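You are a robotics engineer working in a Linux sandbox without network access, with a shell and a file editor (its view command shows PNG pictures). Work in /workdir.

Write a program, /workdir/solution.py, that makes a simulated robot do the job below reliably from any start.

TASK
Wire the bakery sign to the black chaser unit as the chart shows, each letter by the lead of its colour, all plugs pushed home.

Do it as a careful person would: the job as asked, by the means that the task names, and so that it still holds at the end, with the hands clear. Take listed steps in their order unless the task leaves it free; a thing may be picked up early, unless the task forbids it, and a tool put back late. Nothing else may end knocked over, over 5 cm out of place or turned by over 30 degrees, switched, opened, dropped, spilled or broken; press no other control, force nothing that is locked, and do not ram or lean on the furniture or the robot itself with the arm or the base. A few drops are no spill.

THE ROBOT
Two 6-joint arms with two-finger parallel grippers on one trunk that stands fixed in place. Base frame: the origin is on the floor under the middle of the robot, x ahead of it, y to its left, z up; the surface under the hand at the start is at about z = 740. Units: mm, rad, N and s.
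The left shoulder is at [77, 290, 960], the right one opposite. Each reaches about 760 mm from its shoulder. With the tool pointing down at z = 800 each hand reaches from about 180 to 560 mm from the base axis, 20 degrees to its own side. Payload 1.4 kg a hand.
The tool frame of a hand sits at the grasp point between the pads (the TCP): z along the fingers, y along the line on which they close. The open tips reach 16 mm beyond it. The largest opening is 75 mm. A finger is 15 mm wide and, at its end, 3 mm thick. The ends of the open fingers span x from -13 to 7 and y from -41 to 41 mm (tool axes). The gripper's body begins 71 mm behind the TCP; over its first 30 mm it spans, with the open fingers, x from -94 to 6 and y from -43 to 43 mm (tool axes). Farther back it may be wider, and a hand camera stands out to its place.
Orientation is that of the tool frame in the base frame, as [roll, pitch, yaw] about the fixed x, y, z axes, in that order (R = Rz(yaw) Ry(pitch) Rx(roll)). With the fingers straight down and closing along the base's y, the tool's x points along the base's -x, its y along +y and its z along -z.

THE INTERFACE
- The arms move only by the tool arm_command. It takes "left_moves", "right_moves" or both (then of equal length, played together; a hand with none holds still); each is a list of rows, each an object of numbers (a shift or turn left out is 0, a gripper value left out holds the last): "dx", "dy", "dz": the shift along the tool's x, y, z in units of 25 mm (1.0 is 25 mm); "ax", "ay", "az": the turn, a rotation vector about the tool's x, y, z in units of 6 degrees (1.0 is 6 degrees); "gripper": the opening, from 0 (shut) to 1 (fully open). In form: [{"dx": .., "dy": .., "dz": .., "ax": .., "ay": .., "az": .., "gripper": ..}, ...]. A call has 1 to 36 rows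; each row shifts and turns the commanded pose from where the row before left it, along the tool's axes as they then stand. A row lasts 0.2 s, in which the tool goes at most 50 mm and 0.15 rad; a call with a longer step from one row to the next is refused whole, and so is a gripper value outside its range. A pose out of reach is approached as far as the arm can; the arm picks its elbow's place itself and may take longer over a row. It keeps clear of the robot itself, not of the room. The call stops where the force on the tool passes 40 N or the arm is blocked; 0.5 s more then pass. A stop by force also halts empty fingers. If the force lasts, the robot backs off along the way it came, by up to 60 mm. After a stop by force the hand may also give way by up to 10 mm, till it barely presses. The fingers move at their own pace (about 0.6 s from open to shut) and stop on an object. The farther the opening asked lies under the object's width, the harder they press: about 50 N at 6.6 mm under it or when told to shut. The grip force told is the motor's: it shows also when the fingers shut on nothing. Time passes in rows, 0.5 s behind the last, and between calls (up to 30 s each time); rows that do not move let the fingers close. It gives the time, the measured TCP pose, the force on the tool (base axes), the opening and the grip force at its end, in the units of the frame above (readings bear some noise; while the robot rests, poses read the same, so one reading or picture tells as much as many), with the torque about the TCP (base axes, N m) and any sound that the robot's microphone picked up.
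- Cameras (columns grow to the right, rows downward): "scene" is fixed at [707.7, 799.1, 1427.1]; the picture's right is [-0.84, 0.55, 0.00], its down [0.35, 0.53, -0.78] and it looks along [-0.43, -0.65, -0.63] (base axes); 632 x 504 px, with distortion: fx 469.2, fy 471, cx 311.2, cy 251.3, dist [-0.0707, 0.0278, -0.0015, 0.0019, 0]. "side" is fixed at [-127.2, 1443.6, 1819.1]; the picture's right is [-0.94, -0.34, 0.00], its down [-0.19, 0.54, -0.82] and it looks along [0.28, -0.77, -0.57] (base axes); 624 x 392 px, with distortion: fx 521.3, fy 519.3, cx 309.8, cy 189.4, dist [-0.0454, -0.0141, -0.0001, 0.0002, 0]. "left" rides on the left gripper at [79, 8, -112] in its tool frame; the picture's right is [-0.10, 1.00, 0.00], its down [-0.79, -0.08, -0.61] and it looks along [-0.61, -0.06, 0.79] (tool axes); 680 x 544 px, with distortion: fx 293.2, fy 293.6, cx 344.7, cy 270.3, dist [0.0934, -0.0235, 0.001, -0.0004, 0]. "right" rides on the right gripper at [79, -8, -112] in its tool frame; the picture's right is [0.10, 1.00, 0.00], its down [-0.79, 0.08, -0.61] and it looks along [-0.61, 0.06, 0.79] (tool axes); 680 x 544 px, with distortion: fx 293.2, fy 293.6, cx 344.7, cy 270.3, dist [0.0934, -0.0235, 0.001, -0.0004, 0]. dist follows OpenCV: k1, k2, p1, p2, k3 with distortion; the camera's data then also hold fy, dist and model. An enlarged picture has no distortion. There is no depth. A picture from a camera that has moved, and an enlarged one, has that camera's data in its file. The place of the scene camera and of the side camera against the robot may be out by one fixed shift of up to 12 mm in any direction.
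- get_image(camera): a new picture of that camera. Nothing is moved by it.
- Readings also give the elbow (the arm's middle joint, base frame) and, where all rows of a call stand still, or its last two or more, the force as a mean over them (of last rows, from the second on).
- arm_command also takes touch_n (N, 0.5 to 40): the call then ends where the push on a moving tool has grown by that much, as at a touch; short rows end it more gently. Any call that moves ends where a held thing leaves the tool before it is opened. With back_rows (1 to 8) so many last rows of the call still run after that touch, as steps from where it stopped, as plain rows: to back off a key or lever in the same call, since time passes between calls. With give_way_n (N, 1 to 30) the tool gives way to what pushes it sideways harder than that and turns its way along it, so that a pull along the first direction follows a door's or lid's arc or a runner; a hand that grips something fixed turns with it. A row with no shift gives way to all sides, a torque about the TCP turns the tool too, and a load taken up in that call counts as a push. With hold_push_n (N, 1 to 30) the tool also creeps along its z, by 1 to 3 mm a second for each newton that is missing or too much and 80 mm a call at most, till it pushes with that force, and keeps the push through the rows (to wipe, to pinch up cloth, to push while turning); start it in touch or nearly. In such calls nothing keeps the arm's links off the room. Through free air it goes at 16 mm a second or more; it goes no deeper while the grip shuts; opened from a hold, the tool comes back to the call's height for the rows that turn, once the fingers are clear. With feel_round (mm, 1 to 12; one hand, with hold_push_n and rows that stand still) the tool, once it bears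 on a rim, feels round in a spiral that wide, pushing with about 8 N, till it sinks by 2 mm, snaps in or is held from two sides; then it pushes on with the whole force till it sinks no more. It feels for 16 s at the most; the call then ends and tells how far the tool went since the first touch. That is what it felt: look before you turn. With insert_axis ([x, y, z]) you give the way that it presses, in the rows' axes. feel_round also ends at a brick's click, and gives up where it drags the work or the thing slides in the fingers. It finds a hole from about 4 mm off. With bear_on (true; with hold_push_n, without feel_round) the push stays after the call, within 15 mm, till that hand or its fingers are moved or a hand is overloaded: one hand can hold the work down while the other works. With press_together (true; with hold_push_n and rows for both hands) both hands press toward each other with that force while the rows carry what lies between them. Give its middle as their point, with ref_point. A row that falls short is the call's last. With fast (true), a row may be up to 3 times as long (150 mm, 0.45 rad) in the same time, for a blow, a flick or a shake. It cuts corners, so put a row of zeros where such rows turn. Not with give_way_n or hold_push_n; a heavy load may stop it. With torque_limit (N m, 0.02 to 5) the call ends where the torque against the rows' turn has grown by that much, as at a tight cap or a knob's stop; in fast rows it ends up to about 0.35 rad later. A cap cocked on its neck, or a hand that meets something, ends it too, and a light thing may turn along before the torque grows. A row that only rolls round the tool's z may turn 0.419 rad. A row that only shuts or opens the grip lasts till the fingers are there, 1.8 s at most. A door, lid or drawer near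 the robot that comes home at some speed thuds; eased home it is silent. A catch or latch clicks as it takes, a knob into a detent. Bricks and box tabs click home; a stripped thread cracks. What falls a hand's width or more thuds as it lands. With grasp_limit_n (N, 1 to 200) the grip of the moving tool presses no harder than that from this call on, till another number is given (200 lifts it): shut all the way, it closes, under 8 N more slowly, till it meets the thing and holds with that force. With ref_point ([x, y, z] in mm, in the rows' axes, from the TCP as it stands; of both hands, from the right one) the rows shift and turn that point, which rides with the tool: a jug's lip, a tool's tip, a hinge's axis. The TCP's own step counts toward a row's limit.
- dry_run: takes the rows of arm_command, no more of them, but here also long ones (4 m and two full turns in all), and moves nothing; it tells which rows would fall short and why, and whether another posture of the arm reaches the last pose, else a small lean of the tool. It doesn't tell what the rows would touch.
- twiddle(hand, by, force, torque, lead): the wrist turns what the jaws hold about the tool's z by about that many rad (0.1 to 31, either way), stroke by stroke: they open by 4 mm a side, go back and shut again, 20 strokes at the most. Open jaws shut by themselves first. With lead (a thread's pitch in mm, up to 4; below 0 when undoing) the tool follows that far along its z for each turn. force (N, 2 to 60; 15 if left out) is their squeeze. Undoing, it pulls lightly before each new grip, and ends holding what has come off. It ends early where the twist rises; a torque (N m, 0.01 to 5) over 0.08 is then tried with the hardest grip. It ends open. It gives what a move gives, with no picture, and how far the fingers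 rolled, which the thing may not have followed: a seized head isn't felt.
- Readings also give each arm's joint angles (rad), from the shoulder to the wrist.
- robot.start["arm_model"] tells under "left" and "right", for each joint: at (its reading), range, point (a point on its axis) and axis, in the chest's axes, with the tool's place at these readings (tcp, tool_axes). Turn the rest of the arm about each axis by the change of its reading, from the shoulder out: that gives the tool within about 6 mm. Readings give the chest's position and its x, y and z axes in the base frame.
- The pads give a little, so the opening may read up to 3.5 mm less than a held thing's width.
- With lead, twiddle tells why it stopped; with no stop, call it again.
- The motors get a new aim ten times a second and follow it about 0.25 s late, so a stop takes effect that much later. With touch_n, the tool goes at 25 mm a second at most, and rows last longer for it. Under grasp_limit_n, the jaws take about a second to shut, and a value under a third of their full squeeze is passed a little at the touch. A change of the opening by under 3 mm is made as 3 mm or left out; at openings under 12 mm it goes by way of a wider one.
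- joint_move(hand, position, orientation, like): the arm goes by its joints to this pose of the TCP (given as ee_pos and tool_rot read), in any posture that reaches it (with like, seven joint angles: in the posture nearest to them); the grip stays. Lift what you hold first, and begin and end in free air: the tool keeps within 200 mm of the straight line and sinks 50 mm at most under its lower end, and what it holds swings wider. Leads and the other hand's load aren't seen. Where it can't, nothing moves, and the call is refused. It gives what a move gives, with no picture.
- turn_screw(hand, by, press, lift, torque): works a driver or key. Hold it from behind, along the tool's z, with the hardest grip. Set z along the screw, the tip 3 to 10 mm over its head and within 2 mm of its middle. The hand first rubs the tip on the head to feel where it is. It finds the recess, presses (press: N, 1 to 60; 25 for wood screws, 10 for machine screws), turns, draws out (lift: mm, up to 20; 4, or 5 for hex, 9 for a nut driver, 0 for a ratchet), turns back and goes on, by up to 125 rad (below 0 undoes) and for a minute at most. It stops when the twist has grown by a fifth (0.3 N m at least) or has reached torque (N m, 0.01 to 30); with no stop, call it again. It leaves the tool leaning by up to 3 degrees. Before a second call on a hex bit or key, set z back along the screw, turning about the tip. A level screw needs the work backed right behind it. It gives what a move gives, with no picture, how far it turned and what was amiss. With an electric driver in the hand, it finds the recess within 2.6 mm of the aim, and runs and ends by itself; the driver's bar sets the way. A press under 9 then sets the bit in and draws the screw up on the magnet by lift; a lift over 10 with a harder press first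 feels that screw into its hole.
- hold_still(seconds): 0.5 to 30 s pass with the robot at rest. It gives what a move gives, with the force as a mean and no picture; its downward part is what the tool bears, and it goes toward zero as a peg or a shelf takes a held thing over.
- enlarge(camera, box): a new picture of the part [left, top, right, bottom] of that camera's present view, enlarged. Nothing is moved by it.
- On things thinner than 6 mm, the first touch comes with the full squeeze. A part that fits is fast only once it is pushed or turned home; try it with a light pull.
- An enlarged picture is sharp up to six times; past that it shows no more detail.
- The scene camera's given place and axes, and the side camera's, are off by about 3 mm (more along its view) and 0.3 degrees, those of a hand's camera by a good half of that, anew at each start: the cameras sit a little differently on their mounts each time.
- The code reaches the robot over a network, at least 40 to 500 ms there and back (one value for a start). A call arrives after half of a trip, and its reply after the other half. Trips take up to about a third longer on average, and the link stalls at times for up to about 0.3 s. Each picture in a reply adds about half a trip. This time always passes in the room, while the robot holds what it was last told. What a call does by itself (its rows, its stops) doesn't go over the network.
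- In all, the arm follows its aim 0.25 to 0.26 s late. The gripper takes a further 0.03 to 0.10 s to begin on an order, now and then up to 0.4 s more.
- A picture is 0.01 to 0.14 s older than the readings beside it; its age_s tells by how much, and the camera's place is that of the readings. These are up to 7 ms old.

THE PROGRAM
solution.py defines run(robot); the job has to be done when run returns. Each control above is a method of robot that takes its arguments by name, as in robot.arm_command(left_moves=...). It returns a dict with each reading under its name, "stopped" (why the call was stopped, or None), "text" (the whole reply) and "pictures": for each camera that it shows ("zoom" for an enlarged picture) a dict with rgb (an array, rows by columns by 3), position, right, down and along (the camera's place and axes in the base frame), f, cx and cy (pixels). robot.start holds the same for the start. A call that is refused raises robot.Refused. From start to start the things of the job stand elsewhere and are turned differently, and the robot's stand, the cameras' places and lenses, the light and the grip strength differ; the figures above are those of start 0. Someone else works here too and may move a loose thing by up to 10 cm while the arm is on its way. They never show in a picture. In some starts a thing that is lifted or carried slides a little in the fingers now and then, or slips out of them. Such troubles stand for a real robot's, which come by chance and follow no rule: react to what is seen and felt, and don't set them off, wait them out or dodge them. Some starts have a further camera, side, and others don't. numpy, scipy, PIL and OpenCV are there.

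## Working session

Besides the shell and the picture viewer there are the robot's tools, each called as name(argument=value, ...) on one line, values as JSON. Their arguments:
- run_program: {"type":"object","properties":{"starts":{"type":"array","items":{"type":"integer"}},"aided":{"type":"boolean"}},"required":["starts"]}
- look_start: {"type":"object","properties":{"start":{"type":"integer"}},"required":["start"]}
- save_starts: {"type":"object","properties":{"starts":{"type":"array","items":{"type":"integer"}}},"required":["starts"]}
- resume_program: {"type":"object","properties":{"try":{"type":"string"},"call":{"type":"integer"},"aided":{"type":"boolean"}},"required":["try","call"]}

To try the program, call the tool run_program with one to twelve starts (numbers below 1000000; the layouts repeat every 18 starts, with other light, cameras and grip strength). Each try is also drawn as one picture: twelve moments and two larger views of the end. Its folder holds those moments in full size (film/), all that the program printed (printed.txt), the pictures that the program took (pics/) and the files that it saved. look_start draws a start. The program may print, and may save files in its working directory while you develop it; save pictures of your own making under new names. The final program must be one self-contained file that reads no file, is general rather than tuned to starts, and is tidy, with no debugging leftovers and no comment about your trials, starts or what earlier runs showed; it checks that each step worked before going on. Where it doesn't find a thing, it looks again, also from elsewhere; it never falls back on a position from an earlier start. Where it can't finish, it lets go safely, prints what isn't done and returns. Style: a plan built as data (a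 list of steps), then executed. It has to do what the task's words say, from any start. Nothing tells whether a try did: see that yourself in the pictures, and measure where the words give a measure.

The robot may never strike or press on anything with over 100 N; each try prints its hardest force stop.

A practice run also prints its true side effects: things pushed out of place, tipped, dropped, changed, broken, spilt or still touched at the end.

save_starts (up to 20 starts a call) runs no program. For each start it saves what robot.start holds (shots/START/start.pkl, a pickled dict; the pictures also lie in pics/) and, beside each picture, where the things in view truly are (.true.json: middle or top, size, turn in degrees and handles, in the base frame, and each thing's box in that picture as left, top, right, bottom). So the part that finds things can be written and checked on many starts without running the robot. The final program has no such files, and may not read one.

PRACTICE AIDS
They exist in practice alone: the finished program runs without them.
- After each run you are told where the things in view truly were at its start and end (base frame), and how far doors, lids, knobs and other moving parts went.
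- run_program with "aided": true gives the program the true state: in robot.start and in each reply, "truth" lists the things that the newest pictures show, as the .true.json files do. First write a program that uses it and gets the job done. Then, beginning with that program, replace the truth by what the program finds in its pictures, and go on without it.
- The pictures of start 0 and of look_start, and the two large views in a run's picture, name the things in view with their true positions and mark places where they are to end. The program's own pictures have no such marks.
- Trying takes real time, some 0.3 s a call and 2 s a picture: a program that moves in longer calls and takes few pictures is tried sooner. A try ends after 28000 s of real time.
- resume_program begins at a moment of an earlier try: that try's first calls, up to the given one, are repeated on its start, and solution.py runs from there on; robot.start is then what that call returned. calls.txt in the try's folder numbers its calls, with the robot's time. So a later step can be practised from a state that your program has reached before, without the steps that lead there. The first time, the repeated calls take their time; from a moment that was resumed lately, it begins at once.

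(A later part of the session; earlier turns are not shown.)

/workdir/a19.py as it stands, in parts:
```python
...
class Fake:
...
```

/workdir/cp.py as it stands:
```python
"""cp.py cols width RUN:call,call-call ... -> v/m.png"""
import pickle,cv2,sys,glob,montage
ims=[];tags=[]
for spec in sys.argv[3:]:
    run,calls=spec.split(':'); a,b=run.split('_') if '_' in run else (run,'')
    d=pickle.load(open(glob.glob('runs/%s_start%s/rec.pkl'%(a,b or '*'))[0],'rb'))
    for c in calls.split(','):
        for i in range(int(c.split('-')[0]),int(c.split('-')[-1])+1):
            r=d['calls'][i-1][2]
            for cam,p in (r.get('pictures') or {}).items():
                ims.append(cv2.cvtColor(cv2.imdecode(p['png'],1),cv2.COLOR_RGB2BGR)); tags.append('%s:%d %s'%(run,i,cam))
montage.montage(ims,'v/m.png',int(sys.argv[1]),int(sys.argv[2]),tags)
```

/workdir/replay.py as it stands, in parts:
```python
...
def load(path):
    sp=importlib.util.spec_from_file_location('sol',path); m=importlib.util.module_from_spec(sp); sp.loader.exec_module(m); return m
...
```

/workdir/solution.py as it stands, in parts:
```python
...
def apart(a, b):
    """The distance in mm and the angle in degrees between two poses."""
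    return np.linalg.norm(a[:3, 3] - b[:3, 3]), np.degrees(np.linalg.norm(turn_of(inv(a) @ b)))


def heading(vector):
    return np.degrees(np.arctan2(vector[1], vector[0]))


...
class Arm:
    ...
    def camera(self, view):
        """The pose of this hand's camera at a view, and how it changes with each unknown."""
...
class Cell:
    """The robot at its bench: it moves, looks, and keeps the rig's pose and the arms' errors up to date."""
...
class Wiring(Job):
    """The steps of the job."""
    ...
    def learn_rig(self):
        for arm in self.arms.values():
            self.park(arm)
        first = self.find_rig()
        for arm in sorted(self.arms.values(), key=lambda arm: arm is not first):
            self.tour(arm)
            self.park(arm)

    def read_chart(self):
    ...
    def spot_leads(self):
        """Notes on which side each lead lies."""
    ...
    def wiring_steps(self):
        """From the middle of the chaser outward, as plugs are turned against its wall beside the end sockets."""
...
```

run_program(starts=[2,14,6,12,9,3], aided=true)

```text
start 2: the program ran to its end; ended at 1089 s after 581 calls; force stops 1, the hardest at 40 N; side effects: none; picture: runs/033_start2/film.png
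truly, at the start (base frame, mm): green jumper lead middle [597.0, -190.0, 743.0]; green barrel plug middle [444.0, -186.0, 746.0], turned -91.0 degrees; green barrel plug middle [751.0, -194.0, 746.0], turned -91.0 degrees; red jumper lead middle [534.0, 500.0, 743.0]; red barrel plug middle [381.0, 493.0, 746.0], turned -87.0 degrees; red barrel plug middle [687.0, 509.0, 746.0], turned -85.0 degrees; yellow jumper lead middle [485.0, -293.0, 743.0]; yellow barrel plug middle [333.0, -273.0, 746.0], turned -97.0 degrees; yellow barrel plug middle [637.0, -311.0, 746.0], turned -97.0 degrees; blue jumper lead middle [572.0, 391.0, 743.0]; blue barrel plug middle [421.0, 363.0, 746.0], turned -79.0 degrees; blue barrel plug middle [722.0, 421.0, 746.0], turned -79.0 degrees; white jumper lead middle [450.0, 461.0, 743.0]; white barrel plug middle [305.0, 412.0, 746.0], turned -75.0 degrees; white barrel plug middle [583.0, 534.0, 747.0], turned -55.0 degrees; orange jumper lead middle [484.0, -207.0, 743.0]
truly, at the end (base frame, mm): green jumper lead middle [442.0, 222.0, 784.0]; green barrel plug middle [381.0, 190.0, 788.0], turned -139.0 degrees; green barrel plug middle [543.0, 295.0, 769.0], turned 90.0 degrees; red jumper lead middle [442.0, 154.0, 791.0]; red barrel plug middle [381.0, 151.0, 788.0], turned -145.0 degrees; red barrel plug middle [543.0, 213.0, 770.0], turned 15.0 degrees; yellow jumper lead middle [434.0, 152.0, 787.0]; yellow barrel plug middle [382.0, 110.0, 788.0], turned -38.0 degrees; yellow barrel plug middle [543.0, 131.0, 770.0], turned -167.0 degrees; blue jumper lead middle [437.0, 85.0, 774.0]; blue barrel plug middle [381.0, 70.0, 788.0], turned -125.0 degrees; blue barrel plug middle [536.0, 50.0, 764.0], turned -88.0 degrees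; white jumper lead middle [441.0, 10.0, 775.0]; white barrel plug middle [381.0, 30.0, 788.0], turned -129.0 degrees; white barrel plug middle [543.0, -33.0, 770.0], turned -90.0 degrees; orange jumper lead middle [442.0, -46.0, 778.0]
blue lead, sign end: a pose is out of the right arm's reach
blue lead, sign end: the plug is not where it was
blue lead, sign end: the plug is not where it was
blue lead, sign end: the plug is not where it was
FAILED sign blue it did not come off in several goes
orange lead, sign end: a pose is out of the left arm's reach
 yC:.13 yS:...16 bC:.17 bS:.TsTsTsT wC:.17 wS:...16 rC:.13 rS:.16 gC:s.21 gS:.16 oC:..17 oS:.T.19
VERDICT 9/12 g 0/-1.3 r 0/-1.3 y 0/-1.3 b 0/5.7 w 0/-1.3 o X/?

start 14: the program ran to its end; ended at 1895 s after 1039 calls; force stops 1, the hardest at 43 N; side effects: none; picture: runs/033_start14/film.png
truly, at the start (base frame, mm): green jumper lead middle [519.0, -202.0, 743.0]; green barrel plug middle [366.0, -190.0, 746.0], turned -94.0 degrees; green barrel plug middle [672.0, -212.0, 746.0], turned -94.0 degrees; red jumper lead middle [456.0, 520.0, 743.0]; red barrel plug middle [303.0, 525.0, 746.0], turned -92.0 degrees; red barrel plug middle [609.0, 517.0, 746.0], turned -92.0 degrees; yellow jumper lead middle [396.0, -256.0, 743.0]; yellow barrel plug middle [243.0, -264.0, 746.0], turned -87.0 degrees; yellow barrel plug middle [549.0, -246.0, 746.0], turned -87.0 degrees; blue jumper lead middle [399.0, 423.0, 743.0]; blue barrel plug middle [246.0, 423.0, 746.0], turned -90.0 degrees; blue barrel plug middle [552.0, 424.0, 746.0], turned -90.0 degrees; white jumper lead middle [536.0, 471.0, 743.0]; white barrel plug middle [385.0, 497.0, 746.0], turned -100.0 degrees; white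 barrel plug middle [687.0, 446.0, 746.0], turned -100.0 degrees; orange jumper lead middle [461.0, -138.0, 743.0]
truly, at the end (base frame, mm): green jumper lead middle [424.0, -90.0, 746.0]; green barrel plug middle [279.0, -43.0, 746.0], turned 79.0 degrees; green barrel plug middle [559.0, -162.0, 746.0], turned 57.0 degrees; red jumper lead middle [331.0, 180.0, 770.0]; red barrel plug middle [222.0, 174.0, 749.0], turned 15.0 degrees; red barrel plug middle [464.0, 242.0, 751.0], turned -146.0 degrees; yellow jumper lead middle [334.0, 238.0, 780.0]; yellow barrel plug middle [331.0, 200.0, 788.0], turned -27.0 degrees; yellow barrel plug middle [426.0, 188.0, 751.0], turned -136.0 degrees; blue jumper lead middle [403.0, 59.0, 775.0]; blue barrel plug middle [332.0, 120.0, 788.0], turned -121.0 degrees; blue barrel plug middle [469.0, -62.0, 746.0], turned -166.0 degrees; white jumper lead middle [381.0, 23.0, 773.0]; white barrel plug middle [332.0, 80.0, 788.0], turned -129.0 degrees; white barrel plug middle [484.0, 28.0, 749.0], turned -99.0 degrees; orange jumper lead middle [333.0, 79.0, 770.0]
yellow lead, chaser end: the plug is not where it was
yellow lead, chaser end: the plug is not where it was
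yellow lead, chaser end: the plug is not where it was
yellow lead, sign end: the plug is not where it was
yellow lead, sign end: the plug is not where it was
yellow lead, sign end: the plug is not where it was
yellow lead, sign end: the plug is not where it was
FAILED sign yellow it did not come off in several goes
blue lead, sign end: the plug is not where it was
blue lead, sign end: the plug is not where it was
blue lead, sign end: the fingers did not close on the plug
blue lead, sign end: the right arm has no way to the socket
FAILED sign blue it did not come off in several goes
white lead, sign end: the plug is not where it was
white lead, sign end: the plug does not go in
white lead, sign end: the plug does not go in
white lead, sign end: the plug is not where it was
white lead, sign end: the plug is not where it was
white lead, sign end: the plug is not where it was
FAILED sign white it did not come off in several goes
red lead, sign end: the fingers did not close on the plug
red lead, sign end: the fingers did not close on the plug
red lead, sign end: the fingers did not close on the plug
red lead, sign end: the fingers did not close on the plug
FAILED sign red it did not come off in several goes
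green lead, chaser end: the plug is not where it was
green lead, chaser end: the plug is not where it was
green lead, chaser end: the plug is not where it was
green lead, chaser end: the plug is not where it was
green lead, chaser end: the plug has left the fingers
green lead, chaser end: the plug is not where it was
FAILED chaser green it did not come off in several goes
FAILED sign green its other end is not in
orange lead, sign end: a pose is out of the right arm's reach
orange lead, sign end: the fingers did not close on the plug
orange lead, sign end: the fingers did not close on the plug
orange lead, sign end: the fingers did not close on the plug
FAILED sign orange it did not come off in several goes
 yC:sTsTsT........13 yS:TTsTT bC:.13 bS:TTsTT wC:.17 wS:T..........................................Ts..........................................TTsTT rC:....10! rS:sTsTsTsT gC:sTTsTTsTT gS: oC:...12! oS:TTsTT
VERDICT 2/12 g X/X r X/X y X/X b 0/X w 0/X o X/?

start 6: the program ran to its end; ended at 1170 s after 593 calls; force stops 0; side effects: none; picture: runs/033_start6/film.png
truly, at the start (base frame, mm): green jumper lead middle [457.0, -202.0, 745.0]; green barrel plug middle [304.0, -192.0, 746.0], turned -99.0 degrees; green barrel plug middle [609.0, -197.0, 746.0], turned -88.0 degrees; red jumper lead middle [438.0, 374.0, 743.0]; red barrel plug middle [287.0, 352.0, 746.0], turned -82.0 degrees; red barrel plug middle [590.0, 398.0, 746.0], turned -82.0 degrees; yellow jumper lead middle [472.0, -305.0, 743.0]; yellow barrel plug middle [318.0, -311.0, 746.0], turned -88.0 degrees; yellow barrel plug middle [625.0, -299.0, 746.0], turned -88.0 degrees; blue jumper lead middle [365.0, 387.0, 743.0]; blue barrel plug middle [212.0, 374.0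, 746.0], turned -86.0 degrees; blue barrel plug middle [518.0, 396.0, 746.0], turned -93.0 degrees; white jumper lead middle [408.0, 436.0, 743.0]; white barrel plug middle [255.0, 432.0, 746.0], turned -88.0 degrees; white barrel plug middle [561.0, 441.0, 746.0], turned -88.0 degrees; orange jumper lead middle [397.0, -192.0, 743.0]
truly, at the end (base frame, mm): green jumper lead middle [326.0, 264.0, 801.0]; green barrel plug middle [282.0, 190.0, 788.0], turned -8.0 degrees; green barrel plug middle [443.0, 295.0, 770.0], turned 6.0 degrees; red jumper lead middle [347.0, 147.0, 792.0]; red barrel plug middle [282.0, 150.0, 789.0], turned -170.0 degrees; red barrel plug middle [443.0, 213.0, 770.0], turned 162.0 degrees; yellow jumper lead middle [334.0, 149.0, 780.0]; yellow barrel plug middle [282.0, 110.0, 788.0], turned -12.0 degrees; yellow barrel plug middle [442.0, 131.0, 770.0], turned -91.0 degrees; blue jumper lead middle [341.0, 50.0, 775.0]; blue barrel plug middle [282.0, 71.0, 788.0], turned -168.0 degrees; blue barrel plug middle [443.0, 49.0, 770.0], turned -89.0 degrees; white jumper lead middle [338.0, -23.0, 778.0]; white barrel plug middle [282.0, 30.0, 788.0], turned -157.0 degrees; white barrel plug middle [443.0, -33.0, 770.0], turned -89.0 degrees; orange jumper lead middle [342.0, -39.0, 786.0]
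 yC:.17 yS:.16 bC:.17 bS:..16 wC:.17 wS:..13 rC:.13 rS:...............13 gC:..13 gS:sss.16 oC:.17 oS:.13
VERDICT 10/12 g 0/-0.5 r 1/-0.5 y 0/0.5 b 0/-0.5 w 0/-0.5 o X/?

start 12: the program ran to its end; ended at 898 s after 512 calls; force stops 0; side effects: none; picture: runs/033_start12/film.png
truly, at the start (base frame, mm): green jumper lead middle [540.0, -296.0, 743.0]; green barrel plug middle [388.0, -282.0, 746.0], turned -95.0 degrees; green barrel plug middle [693.0, -309.0, 746.0], turned -95.0 degrees; red jumper lead middle [580.0, 373.0, 743.0]; red barrel plug middle [427.0, 382.0, 747.0], turned -86.0 degrees; red barrel plug middle [728.0, 338.0, 746.0], turned -108.0 degrees; yellow jumper lead middle [474.0, -355.0, 743.0]; yellow barrel plug middle [321.0, -368.0, 746.0], turned -85.0 degrees; yellow barrel plug middle [626.0, -342.0, 746.0], turned -85.0 degrees; blue jumper lead middle [472.0, 297.0, 743.0]; blue barrel plug middle [321.0, 276.0, 746.0], turned -81.0 degrees; blue barrel plug middle [624.0, 318.0, 746.0], turned -82.0 degrees; white jumper lead middle [452.0, 392.0, 743.0]; white barrel plug middle [318.0, 466.0, 746.0], turned -119.0 degrees; white barrel plug middle [592.0, 332.0, 746.0], turned -109.0 degrees; orange jumper lead middle [564.0, -237.0, 743.0]
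truly, at the end (base frame, mm): green jumper lead middle [438.0, 192.0, 775.0]; green barrel plug middle [382.0, 139.0, 789.0], turned -36.0 degrees; green barrel plug middle [543.0, 245.0, 770.0], turned -5.0 degrees; red jumper lead middle [444.0, 104.0, 783.0]; red barrel plug middle [383.0, 99.0, 788.0], turned -125.0 degrees; red barrel plug middle [543.0, 163.0, 769.0], turned -2.0 degrees; yellow jumper lead middle [446.0, 84.0, 776.0]; yellow barrel plug middle [382.0, 60.0, 788.0], turned -41.0 degrees; yellow barrel plug middle [543.0, 81.0, 770.0], turned -90.0 degrees; blue jumper lead middle [440.0, 27.0, 776.0]; blue barrel plug middle [382.0, 21.0, 788.0], turned -131.0 degrees; blue barrel plug middle [543.0, -1.0, 769.0], turned -90.0 degrees; white jumper lead middle [440.0, -43.0, 774.0]; white barrel plug middle [381.0, -20.0, 788.0], turned -136.0 degrees; white barrel plug middle [543.0, -83.0, 769.0], turned -91.0 degrees; orange jumper lead middle [444.0, -98.0, 780.0]
 yC:.17 yS:......16 bC:.13 bS:.13 wC:.13 wS:.16 rC:.13 rS:.13 gC:.13 gS:s.13 oC:.17 oS:...13
VERDICT 10/12 g 1/0.9 r 0/0.3 y 0/-0.3 b 0/-1.0 w 0/-1.6 o X/?

start 9: the program ran to its end; ended at 3478 s after 1743 calls; force stops 4, the hardest at 45 N; side effects: bakery orange a on the floor; picture: runs/033_start9/film.png
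truly, at the start (base frame, mm): green jumper lead middle [547.0, -306.0, 748.0]; green barrel plug middle [405.0, -251.0, 746.0], turned 157.0 degrees; green barrel plug middle [697.0, -337.0, 746.0], turned -149.0 degrees; red jumper lead middle [489.0, 331.0, 743.0]; red barrel plug middle [343.0, 376.0, 747.0], turned -109.0 degrees; red barrel plug middle [638.0, 297.0, 746.0], turned -102.0 degrees; yellow jumper lead middle [444.0, -306.0, 743.0]; yellow barrel plug middle [299.0, -257.0, 746.0], turned -106.0 degrees; yellow barrel plug middle [591.0, -348.0, 746.0], turned -101.0 degrees; blue jumper lead middle [398.0, 275.0, 743.0]; blue barrel plug middle [245.0, 280.0, 746.0], turned -92.0 degrees; blue barrel plug middle [552.0, 272.0, 746.0], turned -92.0 degrees; white jumper lead middle [405.0, 357.0, 743.0]; white barrel plug middle [252.0, 361.0, 746.0], turned -93.0 degrees; white barrel plug middle [559.0, 357.0, 746.0], turned -91.0 degrees; orange jumper lead middle [426.0, -305.0, 744.0]
truly, at the end (base frame, mm): green jumper lead middle [342.0, 204.0, 763.0]; green barrel plug middle [247.0, 188.0, 746.0], turned -150.0 degrees; green barrel plug middle [493.0, 195.0, 770.0], turned 173.0 degrees; red jumper lead middle [390.0, 54.0, 785.0]; red barrel plug middle [332.0, 51.0, 790.0], turned -146.0 degrees; red barrel plug middle [493.0, 113.0, 770.0], turned 17.0 degrees; yellow jumper lead middle [348.0, 32.0, 772.0]; yellow barrel plug middle [273.0, 10.0, 750.0], turned -113.0 degrees; yellow barrel plug middle [493.0, 31.0, 771.0], turned -90.0 degrees; blue jumper lead middle [410.0, -39.0, 776.0]; blue barrel plug middle [332.0, -29.0, 789.0], turned -140.0 degrees; blue barrel plug middle [497.0, -12.0, 753.0], turned -41.0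 degrees; white jumper lead middle [395.0, -74.0, 770.0]; white barrel plug middle [332.0, -70.0, 788.0], turned -139.0 degrees; white barrel plug middle [485.0, -146.0, 750.0], turned -123.0 degrees; orange jumper lead middle [171.0, -105.0, 49.0]
blue lead, sign end: the plug does not go in
white lead, sign end: the fingers did not close on the plug
white lead, sign end: the plug has left the fingers
white lead, sign end: the fingers did not close on the plug
white lead, sign end: the plug does not go in
FAILED sign white it did not come off in several goes
green lead, chaser end: the plug does not go in
orange lead, sign end: the plug does not go in
orange lead, sign end: the plug does not go in
orange lead, sign end: no loose plug of this colour is to be seen
orange lead, sign end: no loose plug of this colour is to be seen
orange lead, sign end: no loose plug of this colour is to be seen
orange lead, sign end: no loose plug of this colour is to be seen
FAILED sign orange it did not come off in several goes
 yC:....................22! yS:..22 bC:.21 bS:..........................................T................23! wC:.17 wS:TTsT..........................................T rC:.22! rS:.21 gC:..........................................T..........................30! gS:.19 oC:....32! oS:..........................................T..........................................TsTTTT
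VERDICT 0/12 g X/X r X/X y X/X b X/X w X/X o X/?

start 3: the program ran to its end; ended at 545 s after 311 calls; force stops 0; side effects: none; picture: runs/033_start3/film.png
truly, at the start (base frame, mm): green jumper lead middle [557.0, -270.0, 745.0]; green barrel plug middle [412.0, -218.0, 746.0], turned -110.0 degrees; green barrel plug middle [705.0, -297.0, 746.0], turned -89.0 degrees; red jumper lead middle [558.0, 347.0, 743.0]; red barrel plug middle [413.0, 304.0, 746.0], turned -74.0 degrees; red barrel plug middle [708.0, 367.0, 746.0], turned -93.0 degrees; yellow jumper lead middle [445.0, -348.0, 743.0]; yellow barrel plug middle [292.0, -339.0, 746.0], turned -93.0 degrees; yellow barrel plug middle [598.0, -357.0, 746.0], turned -93.0 degrees; blue jumper lead middle [489.0, 320.0, 745.0]; blue barrel plug middle [337.0, 333.0, 746.0], turned -98.0 degrees; blue barrel plug middle [640.0, 332.0, 746.0], turned -77.0 degrees; white jumper lead middle [447.0, 427.0, 743.0]; white barrel plug middle [298.0, 463.0, 746.0], turned -104.0 degrees; white barrel plug middle [596.0, 391.0, 746.0], turned -104.0 degrees; orange jumper lead middle [574.0, -235.0, 743.0]
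truly, at the end (base frame, mm): green jumper lead middle [558.0, -266.0, 745.0]; green barrel plug middle [417.0, -206.0, 746.0], turned -114.0 degrees; green barrel plug middle [705.0, -297.0, 746.0], turned -89.0 degrees; red jumper lead middle [452.0, 125.0, 780.0]; red barrel plug middle [383.0, 99.0, 788.0], turned -122.0 degrees; red barrel plug middle [472.0, 245.0, 746.0], turned 37.0 degrees; yellow jumper lead middle [443.0, 89.0, 778.0]; yellow barrel plug middle [381.0, 59.0, 788.0], turned -41.0 degrees; yellow barrel plug middle [543.0, 81.0, 770.0], turned -90.0 degrees; blue jumper lead middle [440.0, 27.0, 776.0]; blue barrel plug middle [382.0, 21.0, 788.0], turned -130.0 degrees; blue barrel plug middle [543.0, -1.0, 770.0], turned -90.0 degrees; white jumper lead middle [440.0, -41.0, 774.0]; white barrel plug middle [381.0, -20.0, 788.0], turned -135.0 degrees; white barrel plug middle [543.0, -83.0, 770.0], turned -90.0 degrees; orange jumper lead middle [575.0, -235.0, 743.0]
red lead, sign end: the left arm can't lift its hand there
FAILED sign red the left arm can't lift its hand there
green lead, chaser end: the left arm can't lift its hand there
green lead, chaser end: the left arm can't lift its hand there
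green lead, chaser end: the left arm can't lift its hand there
green lead, chaser end: the left arm can't lift its hand there
FAILED chaser green it did not come off in several goes
FAILED sign green its other end is not in
orange lead, chaser end: the left arm can't lift its hand there
orange lead, chaser end: the left arm can't lift its hand there
orange lead, chaser end: the left arm can't lift its hand there
orange lead, chaser end: the left arm can't lift its hand there
FAILED chaser orange it did not come off in several goes
FAILED sign orange its other end is not in
 yC:.17 yS:.13 bC:.13 bS:.13 wC:.13 wS:.16 rC:..21 rS:T gC:TTTT gS: oC:TTTT oS:
draw()
    ~~~~~~~~~~^^
  File "solution.py", line 1671, in withdraw
    self.rest(arm)
    ~~~~~~~~~^^^^^
  File "solution.py", line 1160, in rest
    self.travel(arm, arm.home, step=45, grip=75)
    ~~~~~~~~~~~^^^^^^^^^^^^^^^^^^^^^^^^^^^^^^^^^
  File "solution.py", line 1152, in travel
    first, last = self.raised(arm, arm.pose, height), self.raised(arm, target, height)
                  ~~~~~~~~~~~^^^^^^^^^^^^^^^^^^^^^^^
  File "solution.py", line 1144, in raised
    raise Trouble("the %s arm can't lift its hand there" % arm.name)
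<run_path>.Trouble: the left arm can't lift its hand there
```

```bash
cd /workdir; head -60 runs/033_start14/log.txt | cut -c1-210 | grep -v -E "peck" | head -48
```

```text
  51 sides {'red': np.float64(1.0), 'blue': np.float64(1.0), 'white': np.float64(1.0), 'orange': np.float64(-1.0), 'yellow': np.float64(-1.0), 'green': np.float64(-1.0)} {'red': 0.9982573008502743, 'orange': 0.
  51 rig [345.8 154.2 775.7]
  51 ===== chaser yellow t=77
  53 survey right yellow [('0.71', 'rig [ -99.3 -439.9  -29.6] h -7')] [array([-109., -417.,  -30.]), array([ 197., -403.,  -30.])]
  54 close look 0.82 q 0.51 rig [-101.1 -440.   -29.5] h 2 moved [-1.8 -0.1  0.1]
  56 survey right yellow [('0.95', 'rig [ 215.7 -426.8  -29.6] h 2'), ('0.52', 'rig [ 175.3 -433.9  -29.6] h -166'), ('0.47', 'rig [ 133.  -429.4  -29.6] h 176')] [array([-108., -417.,  -30.]), array([ 198., -4
  56 shift right Take(way=1, tilt=-15, roll=0, back=5, opening=26) to rig [ -80.  -360.   -29.6] h 123
  58 close look 1.00 q 0.86 rig [-104.  -433.1  -29.1] h -177 moved [-4.1  7.   0.4]
  58 TROUBLE the plug is not where it was
  60 survey right yellow [('0.69', 'rig [ -97.9 -439.6  -29.6] h -4')] [array([-108., -417.,  -30.]), array([ 198., -403.,  -30.])]
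  61 close look 0.80 q 0.45 rig [ -99.7 -439.4  -29.6] h 0 moved [-1.8  0.1  0. ]
  63 survey right yellow [('0.96', 'rig [ 215.  -427.3  -29.6] h 2'), ('0.48', 'rig [ 133.7 -428.3  -29.6] h 11')] [array([-107., -417.,  -30.]), array([ 199., -402.,  -30.])]
  63 shift right Take(way=1, tilt=-30, roll=-15, back=5, opening=26) to rig [ -80.  -400.   -29.6] h -120
  65 close look 0.77 q 0.52 rig [-101.9 -434.8  -29.3] h -177 moved [-3.3  4.5  0.3]
  65 TROUBLE the plug is not where it was
  67 survey right yellow [('0.69', 'rig [ -96.7 -439.5  -29.6] h -4')] [array([-107., -417.,  -30.]), array([ 199., -402.,  -30.])]
  68 close look 0.82 q 0.49 rig [ -98.6 -439.8  -29.5] h 2 moved [-1.9 -0.4  0.1]
  70 survey right yellow [('0.95', 'rig [ 215.8 -427.   -29.6] h 2'), ('0.52', 'rig [ 174.3 -434.2  -29.6] h -166'), ('0.47', 'rig [ 135.7 -429.1  -29.6] h 179')] [array([-106., -417.,  -30.]), array([ 200., -4
  70 shift right Take(way=1, tilt=-15, roll=0, back=5, opening=26) to rig [ -80.  -360.   -29.6] h 122
  72 close look 1.00 q 0.86 rig [-102.2 -434.1  -29.1] h -177 moved [-4.4  5.7  0.4]
  72 TROUBLE the plug is not where it was
  74 survey right yellow [('0.71', 'rig [ -97.6 -440.6  -29.6] h -7')] [array([-106., -417.,  -30.]), array([ 200., -402.,  -30.])]
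  75 close look 0.78 q 0.51 rig [ -98.9 -440.5  -29.5] h 3 moved [-1.3  0.1  0.1]
  77 survey right yellow [('0.96', 'rig [ 215.5 -426.7  -29.6] h 2'), ('0.47', 'rig [ 167.5 -435.2  -29.6] h -163')] [array([-106., -417.,  -30.]), array([ 200., -402.,  -30.])]
  78 close look 0.54 q 0.28 rig [ 173.5 -433.7  -29.6] h -171 moved [6.  1.6 0. ]
  80 survey right yellow [] [array([-106., -417.,  -30.]), array([ 200., -402.,  -30.])]
  83 survey left yellow [] [array([-106., -416.,  -30.]), array([ 200., -401.,  -30.])]
  85 survey left yellow [] [array([-106., -416.,  -30.]), array([ 200., -401.,  -30.])]
  87 survey left yellow [('0.55', 'rig [ 85.7 548.2 -29.6] h -127'), ('0.50', 'rig [234.9 546.2 -29.6] h -133')] [array([-106., -416.,  -30.]), array([ 200., -401.,  -30.])]
  88 close look 0.58 q 0.29 rig [ 86.2 549.5 -29.6] h -125 moved [0.4 1.3 0. ]
  89 close look 0.56 q 0.40 rig [232.2 544.9 -29.6] h -135 moved [-2.7 -1.3  0. ]
  92 survey right yellow [('0.98', 'rig [ -90.3 -444.7  -29.6] h -177'), ('0.48', 'rig [  -7.3 -438.4  -29.6] h -177'), ('0.48', 'rig [ 111.7 -429.8  -29.6] h 168'), ('0.48', 'rig [  39.1 -437.2  -29.6] h -159'
  92 take right Take(way=-1, tilt=-10, roll=0, back=10.5, opening=30)
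  94 close look 1.00 q 0.86 rig [-101.1 -435.5  -29. ] h -177 moved [-10.9   9.1   0.7]
  99 shut 12.50 off [ 2.4  1.7 -0.4]
 105 in hand 0.18 c [15.4 -1.4 17.6] g 80.5 tip [38.1 -0.9 21.5] guess c [ 7.7  0.  12.5] g 80.4
 110 pivoted [  49.4 -112.9    5.5] 12.90
 113 in hand 0.26 c [ 7.7  1.  25.2] g 85.0 tip [30.6  1.  27.2] guess c [ 0.2  0.  21.2] g 29.0
 113 landing [ 107.5 -166.2  -29.6] 25
 117 in hand 0.20 c [-2.  -1.5 20.2] g 10.0 tip [ 2.  -1.7 42.9] guess c [ 0.2  0.  21.2] g 29.0
 119 insert right chaser spin 59
 124 face: landed [-1.4  7.9  0.2] light 3.5 pressed 4.8 [ 4.8  8.8 -3.5] [ 0.5  1.8 10.1]
 149    [heard: snap]
 149    shove 13: depth 9.8 [13.3 -0.   5.9] 11.90
 152 ===== sign yellow t=259
 154 survey right yellow [('0.95', 'rig [108.5 -97.7 -29.6] h -87'), ('0.48', 'rig [ 72.8  77.8 -29.6] h -72'), ('0.46', 'rig [103.2 -11.7 -29.6] h -75')] [array([-13.,  47.,  12.]), array([ 97., -69., -30.])]
 154 take left Take(way=1, tilt=22, roll=0, back=4.6, opening=30)
 157 close look 0.43 q 0.36 rig [111.5 -70.2 -29.4] h -90 moved [ 2.8 27.5  0.2]
```

```bash
cd /workdir; head -42 runs/033_start9/log.txt | cut -c1-190
```

```text
  45 sides {'red': np.float64(1.0), 'blue': np.float64(1.0), 'white': np.float64(1.0), 'orange': np.float64(-1.0), 'yellow': np.float64(-1.0), 'green': np.float64(-1.0)} {'red': 0.9907307946
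  45 rig [335.5  16.3 775.7]
  45 ===== chaser yellow t=65
  46 survey right yellow [('0.93', 'rig [ -43.6 -278.2  -29.6] h 165'), ('0.75', 'rig [ 245.8 -368.5  -29.6] h -12'), ('0.52', 'rig [  73.  -313.4  -29.6] h -3')] [array([ -51., -271.,  -30.
  46 take right Take(way=-1, tilt=-10, roll=0, back=10.5, opening=30)
  48 close look 1.00 q 0.92 rig [ -43.4 -278.6  -29.2] h 164 moved [ 0.2 -0.4  0.4]
  52 shut 12.40 off [-1.2 -0.9 -2.2]
  58 in hand 0.87 c [ 7.4 -1.2  7.3] g 79.9 tip [30.  -1.1 11.3] guess c [ 4.7  0.  10.4] g 79.9
  63 pivoted [  38.  -113.7    5. ] 12.80
  66 in hand 0.32 c [-2.7  0.1 15. ] g 75.0 tip [19.5 -0.1 20.9] guess c [ 3.4 -1.2 18.3] g 24.0
  66 landing [ 95.  184.5 -29.6] 48
  70 in hand 0.44 c [-4.7 -0.3 13.8] g 17.6 tip [ 2.2  0.1 35.7] guess c [ 3.4 -1.2 18.3] g 24.0
  72 insert right chaser spin 48
  77 face: landed [ 2.3  6.5 -2.1] light 7.9 pressed 9.0 [ 9.   7.1 -7.1] [-0.4  0.4 14.4]
  80 peck [0. 2.] landed [1.  3.7] gain 0.1 [9.1 0.6 2.2]
  83 peck [-0.2  1.8] landed [-1.  -0.3] gain 0.3 [ 9.3 -0.7 -1. ]
  86 peck [-0.2  2. ] landed [-0.7  1.8] gain 0.2 [ 9.1 -0.9  0.7]
  89 peck [1.  1.5] landed [0.4 1.4] gain 0.4 [ 9.4 -0.2  0.6]
  92 peck [-0.8  3.5] landed [-0.9  4.1] gain 0.4 [ 9.4 -1.   2.4]
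  95 peck [1.5 1.5] landed [1.9 2.2] gain 0.4 [9.4 1.8 1.1]
  98 peck [1. 0.] landed [ 1.9 -0.1] gain 0.1 [ 9.1  1.  -2.6]
 101 peck [-1.8  2.5] landed [-1.6  3.5] gain 0.5 [ 9.5 -1.5  1.2]
 104 peck [-2.   1.5] landed [-2.   1.4] gain 0.2 [ 9.2 -0.4 -0.5]
 107 peck [0.2 6. ] landed [1.2 4.7] gain 0.8 [9.7 0.6 3.5]
 110 peck [ 0.2 -0.5] landed [ 0.6 -2.2] gain 0.2 [ 9.1 -0.9 -2.9]
 113 peck [0.2 0.2] landed [-1.1  0.7] gain 0.7 [ 9.6 -1.  -0.1]
 116 peck [0.2 2.8] landed [0.1 4.8] gain 0.4 [9.4 1.6 4. ]
 119 peck [0.2 2.5] landed [1.9 1.3] gain 0.3 [9.3 1.7 0.7]
 123 in hand 0.32 c [-4.8 -0.  13.9] g 22.5 tip [ 4.   0.1 35.1] guess c [ 3.4 -1.2 18.3] g 24.0
 125 insert right chaser spin 48
 130 face: landed [ 2.1  6.9 -3.1] light 5.8 pressed 9.0 [  9.    7.7 -11.9] [-0.9 -3.3  9.8]
 133 peck [0. 2.] landed [0.4 3.5] gain 0.5 [ 9.4 -0.3  0.4]
 137 peck [-0.2  1.5] landed [-1.   0.7] gain 0.2 [ 9.1 -0.3 -1.6]
 140 peck [0.5 1.8] landed [ 1.1 -1.1] gain 0.3 [ 9.3  1.  -3.5]
 144 peck [0.5 1.8] landed [-0.2  2.6] gain 0.9 [ 9.8 -0.4 -0.1]
 148 peck [1.  1.2] landed [1.3 2.3] gain 0.5 [ 9.5 -0.2  0.3]
 152 peck [0.5 0.8] landed [-0.2  1.1] gain 1.0 [10.   1.   0.1]
 153    shove 13: depth 5.7 [11.4 -0.4 -2.2] 12.00
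 154    shove 17: depth 19.9 [ 25.7   0.8 -13.7] 12.00
 155    shove 21: depth 19.3 [ 25.1  -0.9 -14.7] 12.00
 156    shove 25: depth 20.6 [ 26.4  -1.5 -20.3] 12.00
 157    shove 27: depth 19.4 [ 25.2  -1.9 -26.4] 12.00
```

```bash
cd /workdir; cat > a30.py <<'EOF'
"""sightings of a recorded run"""
import sys, numpy as np, replay
m=replay.load('solution.py')
for run in sys.argv[2:]:
    f=replay.Fake('runs/'+run,int(sys.argv[1])); m.REC=type('R',(),dict(calls=[],truth=None,time=0))
    c=m.Wiring(f); old=m.Cell.sight
    def sight(self,view,rough=False):
        before=view.arm.camera(view)[0]; n=old(self,view,rough)
        d=m.apart(before,view.pose); e=m.apart(view.arm.camera(view)[0],view.pose)
        print(f.i,view.arm.name[0],n,''.join('%x'%k if k<16 else 'gh'[k-16] for k in sorted(view.marks)),'jump %.1f %.1f left %.1f %.1f'%(d+e),self.rig[:3,3],'%.1f'%m.heading(self.rig[:3,0]),np.degrees(view.arm.errors[:36:6]*m.OFFSET_SPREAD))
        return n
    m.Cell.sight=sight
    print(run)
    try: c.learn_rig(); c.read_chart(); c.spot_leads(); [s.action(*s.arguments) for s in c.wiring_steps()]
    except replay.End: pass
    m.Cell.sight=old
EOF
python3 a30.py 56 033_start14; python3 a30.py 75 033_start9
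```

```text
033_start14
4 l 17 0123456789abcdegh jump 6.4 3.9 left 0.0 0.0 [339.2 146.2 776. ] 2.3 [ 0.  -0.3 -0.4 -2.4  1.9 -0. ]
6 l 18 0123456789abcdefgh jump 5.0 2.3 left 0.2 0.0 [345.1 145.7 776. ] 0.0 [ 0.  -0.2 -0.4 -2.5  1.8 -2.2]
8 l 18 0123456789abcdefgh jump 2.1 0.5 left 0.5 0.1 [344.3 145.4 775.9] 0.4 [-0.  -0.2  0.  -3.   1.8 -1.8]
10 l 11 34589abefgh jump 1.1 0.2 left 0.2 0.0 [345.1 144.6 775.9] 0.3 [ 0.  -0.3  0.  -3.1  1.8 -2. ]
12 l 11 0126789cdfg jump 2.0 0.3 left 0.5 0.2 [344.4 146.8 775.8] 0.4 [ 0.  -0.3  0.2 -3.2  1.9 -2. ]
14 l 17 0123456789abdefgh jump 0.7 0.4 left 0.4 0.1 [344.6 147.4 775.8] 0.7 [ 0.  -0.4  0.2 -3.3  2.1 -1.7]
16 l 14 01234678cdefgh jump 0.6 0.2 left 0.3 0.1 [344.5 147.2 775.8] 0.7 [ 0.  -0.3  0.2 -3.2  2.2 -1.7]
18 l 4 0cde jump 0.9 0.1 left 0.4 0.1 [344.6 146.8 775.8] 0.6 [ 0.  -0.3  0.1 -3.3  2.2 -1.7]
20 l 8 01245cde jump 0.9 0.2 left 0.5 0.1 [344.7 146.6 775.7] 0.6 [ 0.  -0.3  0.1 -3.2  2.3 -1.8]
23 r 9 2345789ab jump 34.4 5.8 left 0.5 0.0 [349.4 156.9 775.7] 2.5 [-2.7 -0.6 -0.2 -1.2 -1.3 -8.2]
25 r 7 35789ab jump 7.0 1.5 left 1.0 0.2 [351.  161.4 775.7] 3.0 [-2.  -0.7  0.8 -3.6 -1.1 -8.3]
27 r 4 2389 jump 14.8 1.8 left 1.1 0.1 [347.7 156.7 775.8] 1.7 [-1.2 -1.1  1.5 -2.6 -0.7 -5.4]
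29 r 5 459ab jump 3.5 1.4 left 1.3 0.3 [344.9 153.  775.8] 0.6 [-1.4 -1.1  1.2 -1.6 -0.2 -4.4]
31 r 10 12345789ab jump 9.6 1.4 left 1.3 0.3 [346.3 156.9 775.8] 1.1 [-1.7 -0.7  0.2 -1.6 -1.1 -5.7]
33 r 4 2345 jump 4.8 0.6 left 0.8 0.2 [345.6 155.1 775.7] 0.8 [-1.8 -0.8  0.2 -1.6 -1.5 -5.6]
35 r 1 5 jump 1.3 0.4 left 1.3 0.4 [345.6 155.1 775.7] 0.8 [-1.8 -0.8  0.2 -1.6 -1.5 -5.6]
37 r 0  jump 0.0 0.0 left 0.0 0.0 [345.6 155.1 775.7] 0.8 [-1.8 -0.8  0.2 -1.6 -1.5 -5.6]
42 l 5 06cde jump 1.0 0.4 left 0.6 0.1 [346.  154.9 775.7] 1.1 [-0.5 -0.2  0.1 -3.4  2.2 -1.8]
45 r 0  jump 0.0 0.0 left 0.0 0.0 [346.  154.9 775.7] 1.1 [-2.  -0.8  0.3 -1.7 -1.6 -6.2]
48 l 16 012346789acdefgh jump 1.7 0.2 left 1.2 0.2 [346.6 154.7 775.7] 1.2 [-0.7 -0.2  0.1 -3.4  2.3 -1.7]
51 r 5 12345 jump 1.6 0.7 left 0.8 0.2 [345.8 154.2 775.7] 0.9 [-1.8 -0.9  0.7 -2.6 -1.4 -6. ]
53 r 0  jump 0.0 0.0 left 0.0 0.0 [345.8 154.2 775.7] 0.9 [-1.8 -0.9  0.7 -2.6 -1.4 -6. ]
56 r 8 123459ab jump 1.0 0.3 left 0.8 0.2 [345.5 154.1 775.7] 0.8 [-1.7 -0.8  0.8 -2.8 -1.2 -5.8]
033_start9
4 l 15 0123456789abdef jump 6.8 2.1 left 0.1 0.0 [319.   -5.5 776. ] 2.2 [ 0.  -0.1 -0.1  2.2  0.8 -0. ]
6 l 18 0123456789abcdefgh jump 5.3 2.3 left 0.2 0.1 [317.9  -5.  775.9] -0.1 [-0.  -0.1  0.1  2.   0.8 -2.3]
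8 l 17 0123456789abcdefh jump 0.9 0.2 left 0.3 0.0 [318.5  -4.8 775.9] 0.1 [ 0.  -0.1  0.2  1.9  0.9 -2.2]
10 l 11 34589abefgh jump 2.2 0.3 left 0.6 0.1 [319.6  -5.4 776. ] -0.0 [-0.  -0.2  0.2  2.   0.8 -2.2]
12 l 11 0126789cdfg jump 3.1 0.3 left 0.5 0.2 [318.5  -2.7 775.9] -0.1 [-0.  -0.3  0.5  1.9  0.9 -2.3]
14 l 17 0123456789abdefgh jump 2.1 0.2 left 0.5 0.1 [319.1  -4.  775.9] 0.1 [ 0.  -0.2  0.3  1.9  0.9 -2.2]
16 l 13 0123467cdefgh jump 1.5 0.3 left 0.7 0.2 [319.5  -4.5 775.8] 0.0 [ 0.  -0.1  0.2  1.9  1.  -2.2]
18 l 4 0cde jump 0.7 0.1 left 0.3 0.1 [319.4  -4.2 775.9] 0.0 [ 0.  -0.1  0.2  1.9  1.  -2.2]
20 l 8 01245cde jump 0.1 0.2 left 0.1 0.1 [319.4  -4.2 775.9] 0.0 [-0.  -0.1  0.2  1.9  1.1 -2.2]
23 r 2 9h jump 32.7 4.9 left 32.7 4.9 [319.4  -4.2 775.9] 0.0 [0. 0. 0. 0. 0. 0.]
25 r 3 4dh jump 61.7 10.5 left 61.7 10.5 [319.4  -4.2 775.9] 0.0 [0. 0. 0. 0. 0. 0.]
27 r 5 3789a jump 20.9 5.2 left 0.5 0.1 [340.8  16.7 775.8] 4.2 [-2.3 -0.8  0.  -1.4 -4.8 -4.6]
29 r 5 459ab jump 10.1 3.3 left 0.5 0.1 [337.1  15.7 775.7] 3.4 [-0.9 -0.8  1.2 -3.5 -1.9 -3. ]
31 r 10 12345789ab jump 3.0 0.7 left 1.0 0.2 [335.5  16.3 775.7] 3.0 [-0.6 -0.5  1.2 -4.  -1.5 -2.7]
33 r 0  jump 0.0 0.0 left 0.0 0.0 [335.5  16.3 775.7] 3.0 [-0.6 -0.5  1.2 -4.  -1.5 -2.7]
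35 r 0  jump 0.0 0.0 left 0.0 0.0 [335.5  16.3 775.7] 3.0 [-0.6 -0.5  1.2 -4.  -1.5 -2.7]
37 r 0  jump 0.0 0.0 left 0.0 0.0 [335.5  16.3 775.7] 3.0 [-0.6 -0.5  1.2 -4.  -1.5 -2.7]
42 l 2 01 jump 1.5 0.4 left 1.5 0.4 [335.5  16.3 775.7] 3.0 [-3.  -0.1  0.3  1.8  1.1 -2.3]
45 r 0  jump 0.0 0.0 left 0.0 0.0 [335.5  16.3 775.7] 3.0 [-0.6 -0.5  1.2 -4.  -1.5 -2.7]
46 r 0  jump 0.0 0.0 left 0.0 0.0 [335.5  16.3 775.7] 3.0 [-0.6 -0.5  1.2 -4.  -1.5 -2.7]
72 r 0  jump 0.0 0.0 left 0.0 0.0 [335.5  16.3 775.7] 3.0 [-0.6 -0.5  1.2 -4.  -1.5 -2.7]
```

```bash
cd /workdir; grep -A24 "===== sign blue" runs/033_start2/log.txt | cut -c1-180 | sed -n 2,25p; echo; grep -A22 "===== sign orange" runs/033_start2/log.txt | cut -c1-180| sed -n 2,16p; echo; grep -A14 "===== sign red" runs/033_start3/log.txt | cut -c1-200
```

```text
 164 survey right blue [('0.99', 'rig [ 120.3 -218.8  -29.6] h -75')] [array([ -2., -23.,  12.]), array([ 119., -223.,  -30.])]
 164 take right Take(way=1, tilt=22, roll=0, back=4.6, opening=30)
 166 close look 1.00 q 0.97 rig [ 121.  -216.4  -29.6] h -75 moved [0.7 2.4 0. ]
 171 shut 12.40 off [1.6 2.4 1.7]
 174 in hand 0.67 c [-9.5 -0.2 18.4] g -68.3 tip [-30.9  -0.3  26.9] guess c [-8.4  0.  17.7] g -68.0
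 176 insert right sign spin 12
 181 face: landed [3.  7.3 1.5] light 4.2 pressed 6.7 [6.7 5.7 0.8] [-9.9 -0.1 -0.8]
 184 peck [ 0. -1.] landed [-1.2 -0.8] gain 1.9 [ 8.6 -1.8 -0. ]
 185    shove 13: depth 4.4 [ 8.6 -1.2 -0.8] 12.10
 186    shove 16: depth 5.4 [ 9.6 -0.9 -0.5] 12.10
 186 TROUBLE a pose is out of the right arm's reach
 187    [stopped: stopped in row 7 (right hand): the force on the tool passed its limit at 40 N (the readings are from after the stop); the commanded pose is now the measured one]
 193 survey left blue [('0.93', 'rig [164.5 -43.1 -29.6] h -1')] [array([ -2., -24.,  12.]), array([153., -47., -12.])]
 193 shift left Take(way=1, tilt=30, roll=-15, back=12, opening=22) to rig [117.5 -62.8 -29.6] h -1
 195 close look 0.62 q 0.29 rig [171.2 -43.7 -29.5] h -174 moved [ 6.7 -0.5  0.1]
 195 TROUBLE the plug is not where it was
 197 survey left blue [('0.93', 'rig [165.  -43.  -29.6] h -1')] [array([ -2., -24.,  12.]), array([153., -47., -12.])]
 197 shift left Take(way=1, tilt=30, roll=-15, back=12, opening=22) to rig [117.5 -62.8 -29.6] h -1
 199 close look 0.65 q 0.25 rig [174.9 -44.7 -29.6] h -172 moved [ 9.8 -1.5  0.1]
 199 TROUBLE the plug is not where it was
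 201 survey left blue [('0.93', 'rig [165.  -42.6 -29.6] h -1')] [array([ -2., -24.,  12.]), array([153., -47., -12.])]
 201 shift left Take(way=1, tilt=30, roll=-15, back=12, opening=22) to rig [117.5 -62.8 -29.6] h -1
 203 close look 0.65 q 0.35 rig [174.8 -44.3 -29.6] h -171 moved [ 9.7 -1.6  0.1]
 203 TROUBLE the plug is not where it was

 503 survey right orange [('0.78', 'rig [  60.7 -233.8  -29.6] h -100'), ('0.50', 'rig [  80.2 -118.   -29.6] h -88'), ('0.48', 'rig [  76.1 -157.1  -29.6] h -91'), ('0.48', 'rig [
 504 close look 0.96 q 0.95 rig [  61.9 -233.4  -29.5] h -103 moved [1.2 0.4 0.1]
 504 take left Take(way=1, tilt=22, roll=8, back=4.6, opening=30)
 507 close look 0.97 q 0.99 rig [  60.6 -236.1  -29.1] h -103 moved [-1.2 -2.7  0.4]
 512 shut 13.00 off [ 3.3 -3.7  4.3]
 515 in hand 0.71 c [-3.1 -0.9 19.8] g -67.6 tip [-24.4  -1.   28.5] guess c [-2.2  0.  20.1] g -67.3
 517 insert left sign spin -24
 522 face: landed [2.7 7.9 0.9] light 4.0 pressed 6.8 [6.8 9.6 2.6] [-7.5  0.6  1.4]
 525 peck [ 0. -1.] landed [ 0.7 -0.5] gain 2.5 [9.2 2.  1.2]
 526    shove 13: depth 4.9 [8.9 1.  0.4] 11.80
 526 TROUBLE a pose is out of the left arm's reach
 533 survey right orange [('0.76', 'rig [ 117.8 -207.7  -29.6] h -64'), ('0.60', 'rig [ 49.5 -52.3 -29.6] h 122'), ('0.48', 'rig [  85.7 -130.8  -29.6] h -61'), ('0.45', 'rig [  97
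 534 close look 0.91 q 0.95 rig [ 118.  -207.1  -29.5] h -63 moved [0.2 0.6 0.2]
 534 take right Take(way=1, tilt=22, roll=0, back=4.6, opening=30)
 536 close look 0.90 q 1.00 rig [ 117.8 -205.8  -29.2] h -63 moved [-0.2  1.3  0.3]

 298 ===== sign red t=520
 300 survey left red [('1.00', 'rig [ 86.2 197.2 -29.6] h 100')] [array([ 1., 64., 13.]), array([ 84., 204., -29.])]
 300 take left Take(way=1, tilt=22, roll=0, back=4.6, opening=30)
 302 close look 1.00 q 0.99 rig [ 85.9 199.1 -29.7] h 102 moved [-0.3  1.9 -0.1]
 306 shut 12.60 off [ 1.2  0.7 -1.2]
 309 in hand 0.74 c [-9.   1.2 14.8] g -68.1 tip [-30.4   1.1  23.4] guess c [-7.1  0.  14.4] g -67.9
 309 TROUBLE the left arm can't lift its hand there
 309 FAILED the left arm can't lift its hand there
 309 ===== chaser green t=540
 309 TROUBLE the left arm can't lift its hand there
 311 TROUBLE the left arm can't lift its hand there
 311 TROUBLE the left arm can't lift its hand there
 311 TROUBLE the left arm can't lift its hand there
 311 FAILED it did not come off in several goes
 311 ===== sign green t=545
```

```bash
cd /workdir; grep -A30 "===== sign red" runs/033_start6/log.txt | cut -c1-150 | sed -n 2,31p; echo; grep -A22 "===== sign green" runs/033_start6/log.txt | cut -c1-170 | grep -E "survey|shift|take"
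```

```text
 302 survey left red [('0.97', 'rig [ 89.8 195.6 -29.6] h 87')] [array([13., 59., 13.]), array([104., 194., -30.])]
 302 take left Take(way=1, tilt=22, roll=0, back=4.6, opening=30)
 304 close look 1.00 q 0.99 rig [ 90.1 195.1 -29.9] h 87 moved [ 0.3 -0.5 -0.3]
 308 shut 12.60 off [ 2.8 -0.6  0.5]
 311 in hand 0.63 c [-8.2  0.8 15.8] g -68.0 tip [-29.5   0.8  24.5] guess c [-7.1  0.  16.4] g -67.8
 313 insert left sign spin 0
 318 face: landed [0.2 6.2 1. ] light 1.0 pressed 7.2 [7.2 3.8 1.9] [-11.5   0.3  -4.9]
 322 peck [ 0.  -0.2] landed [0.1 0.6] gain -0.4 [6.8 3.2 2. ]
 326 peck [ 0.  -1.2] landed [-0.6 -1.1] gain -4.7 [ 2.5 -0.3 -0. ]
 329 peck [ 1.  -1.2] landed [ 2.7 -0.3] gain -0.8 [6.4 3.9 1.3]
 333 peck [ 0.8 -1.8] landed [ 0.6 -0.4] gain -0.8 [6.4 3.6 1.5]
 337 peck [ 0.5 -2.5] landed [ 0.4 -3.7] gain -4.6 [ 2.6  1.5 -2.4]
 340 peck [-1.2  1. ] landed [-1.5 -0. ] gain -4.5 [ 2.7 -0.5  1.4]
 343 peck [0. 2.] landed [0.6 2.8] gain -4.4 [2.8 0.9 4.3]
 346 peck [ 0.8 -2. ] landed [ 0.8 -1.9] gain -4.3 [ 2.9  1.3 -0.5]
 349 peck [-1.2  1.8] landed [0.5 1.9] gain -0.7 [6.5 3.8 2.4]
 353 peck [-1.5 -2.2] landed [-0.7  0.7] gain -0.7 [6.5 3.3 2. ]
 357 peck [-1.5 -2.2] landed [-0.3  0.1] gain -0.1 [7.1 2.9 2.4]
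 361 peck [-1.5 -2.5] landed [-0.9  0.2] gain -0.7 [6.4 1.8 2. ]
 365 peck [-1.5 -2.5] landed [-0.8 -0.2] gain -0.8 [6.4 1.7 2. ]
 369 peck [-1.5 -2.5] landed [-1.2 -0.3] gain -1.4 [5.8 0.3 1.4]
 373 in hand 0.74 c [-10.   -0.3  18.9] g -67.8 tip [-31.3  -0.4  27.6] guess c [-8.2  0.8 15.8] g -68.0
 375 insert left sign spin 0
 380    [stopped: stopped in row 5 (left hand): the arm was blocked; the commanded pose is now the measured one]
 380 face: landed [3.3 7.2 1.8] light 3.7 pressed -1.8 [-1.8  6.8 -0.6] [-0.2 -0.2 -0.2]
 383 peck [ 0. -1.] landed [ 1.1 -0.7] gain 11.5 [9.7 2.2 1.1]
 384    [heard: snap]
 384    shove 13: depth 9.8 [13.4  1.9 -0.3] 12.10
 387 ===== chaser green t=761
 390 survey right green [('0.92', 'rig [  22.9 -278.6  -29.6] h -177'), ('0.79', 'rig [ 323.2 -286.1  -29.6] h -0')] [array([  35., -281.,  -30.]), ar

 434 survey left green [('0.97', 'rig [-20.2 182.5 -29.6] h -144')] [array([ -6., 181., -30.]), array([14., 97., 12.])]
 434 shift left Take(way=-1, tilt=-15, roll=0, back=5, opening=26) to rig [-72.5 225.6 -29.6] h 120
 448 survey left green [('0.99', 'rig [-78.9 228.6 -29.6] h 135')] [array([-64., 227., -30.]), array([14., 97., 12.])]
 448 shift left Take(way=-1, tilt=-15, roll=0, back=5, opening=26) to rig [-65.  278.5 -29.6] h 135
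 463 survey left green [('0.99', 'rig [-74.4 272.1 -29.6] h 153')] [array([-59., 270., -28.]), array([14., 97., 12.])]
 463 shift left Take(way=-1, tilt=-15, roll=0, back=5, opening=26) to rig [-37.3 311.7 -29.6] h 123
 478 survey left green [('0.98', 'rig [-37.6 311.4 -29.6] h 129')] [array([-23., 309., -30.]), array([14., 97., 12.])]
 478 take left Take(way=1, tilt=22, roll=0, back=4.6, opening=30)
```

```bash
cd /workdir; python3 cp.py 4 330 033_14:53,54,105,113 033_9:58,66,70,72 033_2:193,195
```

```text
(no output)
```

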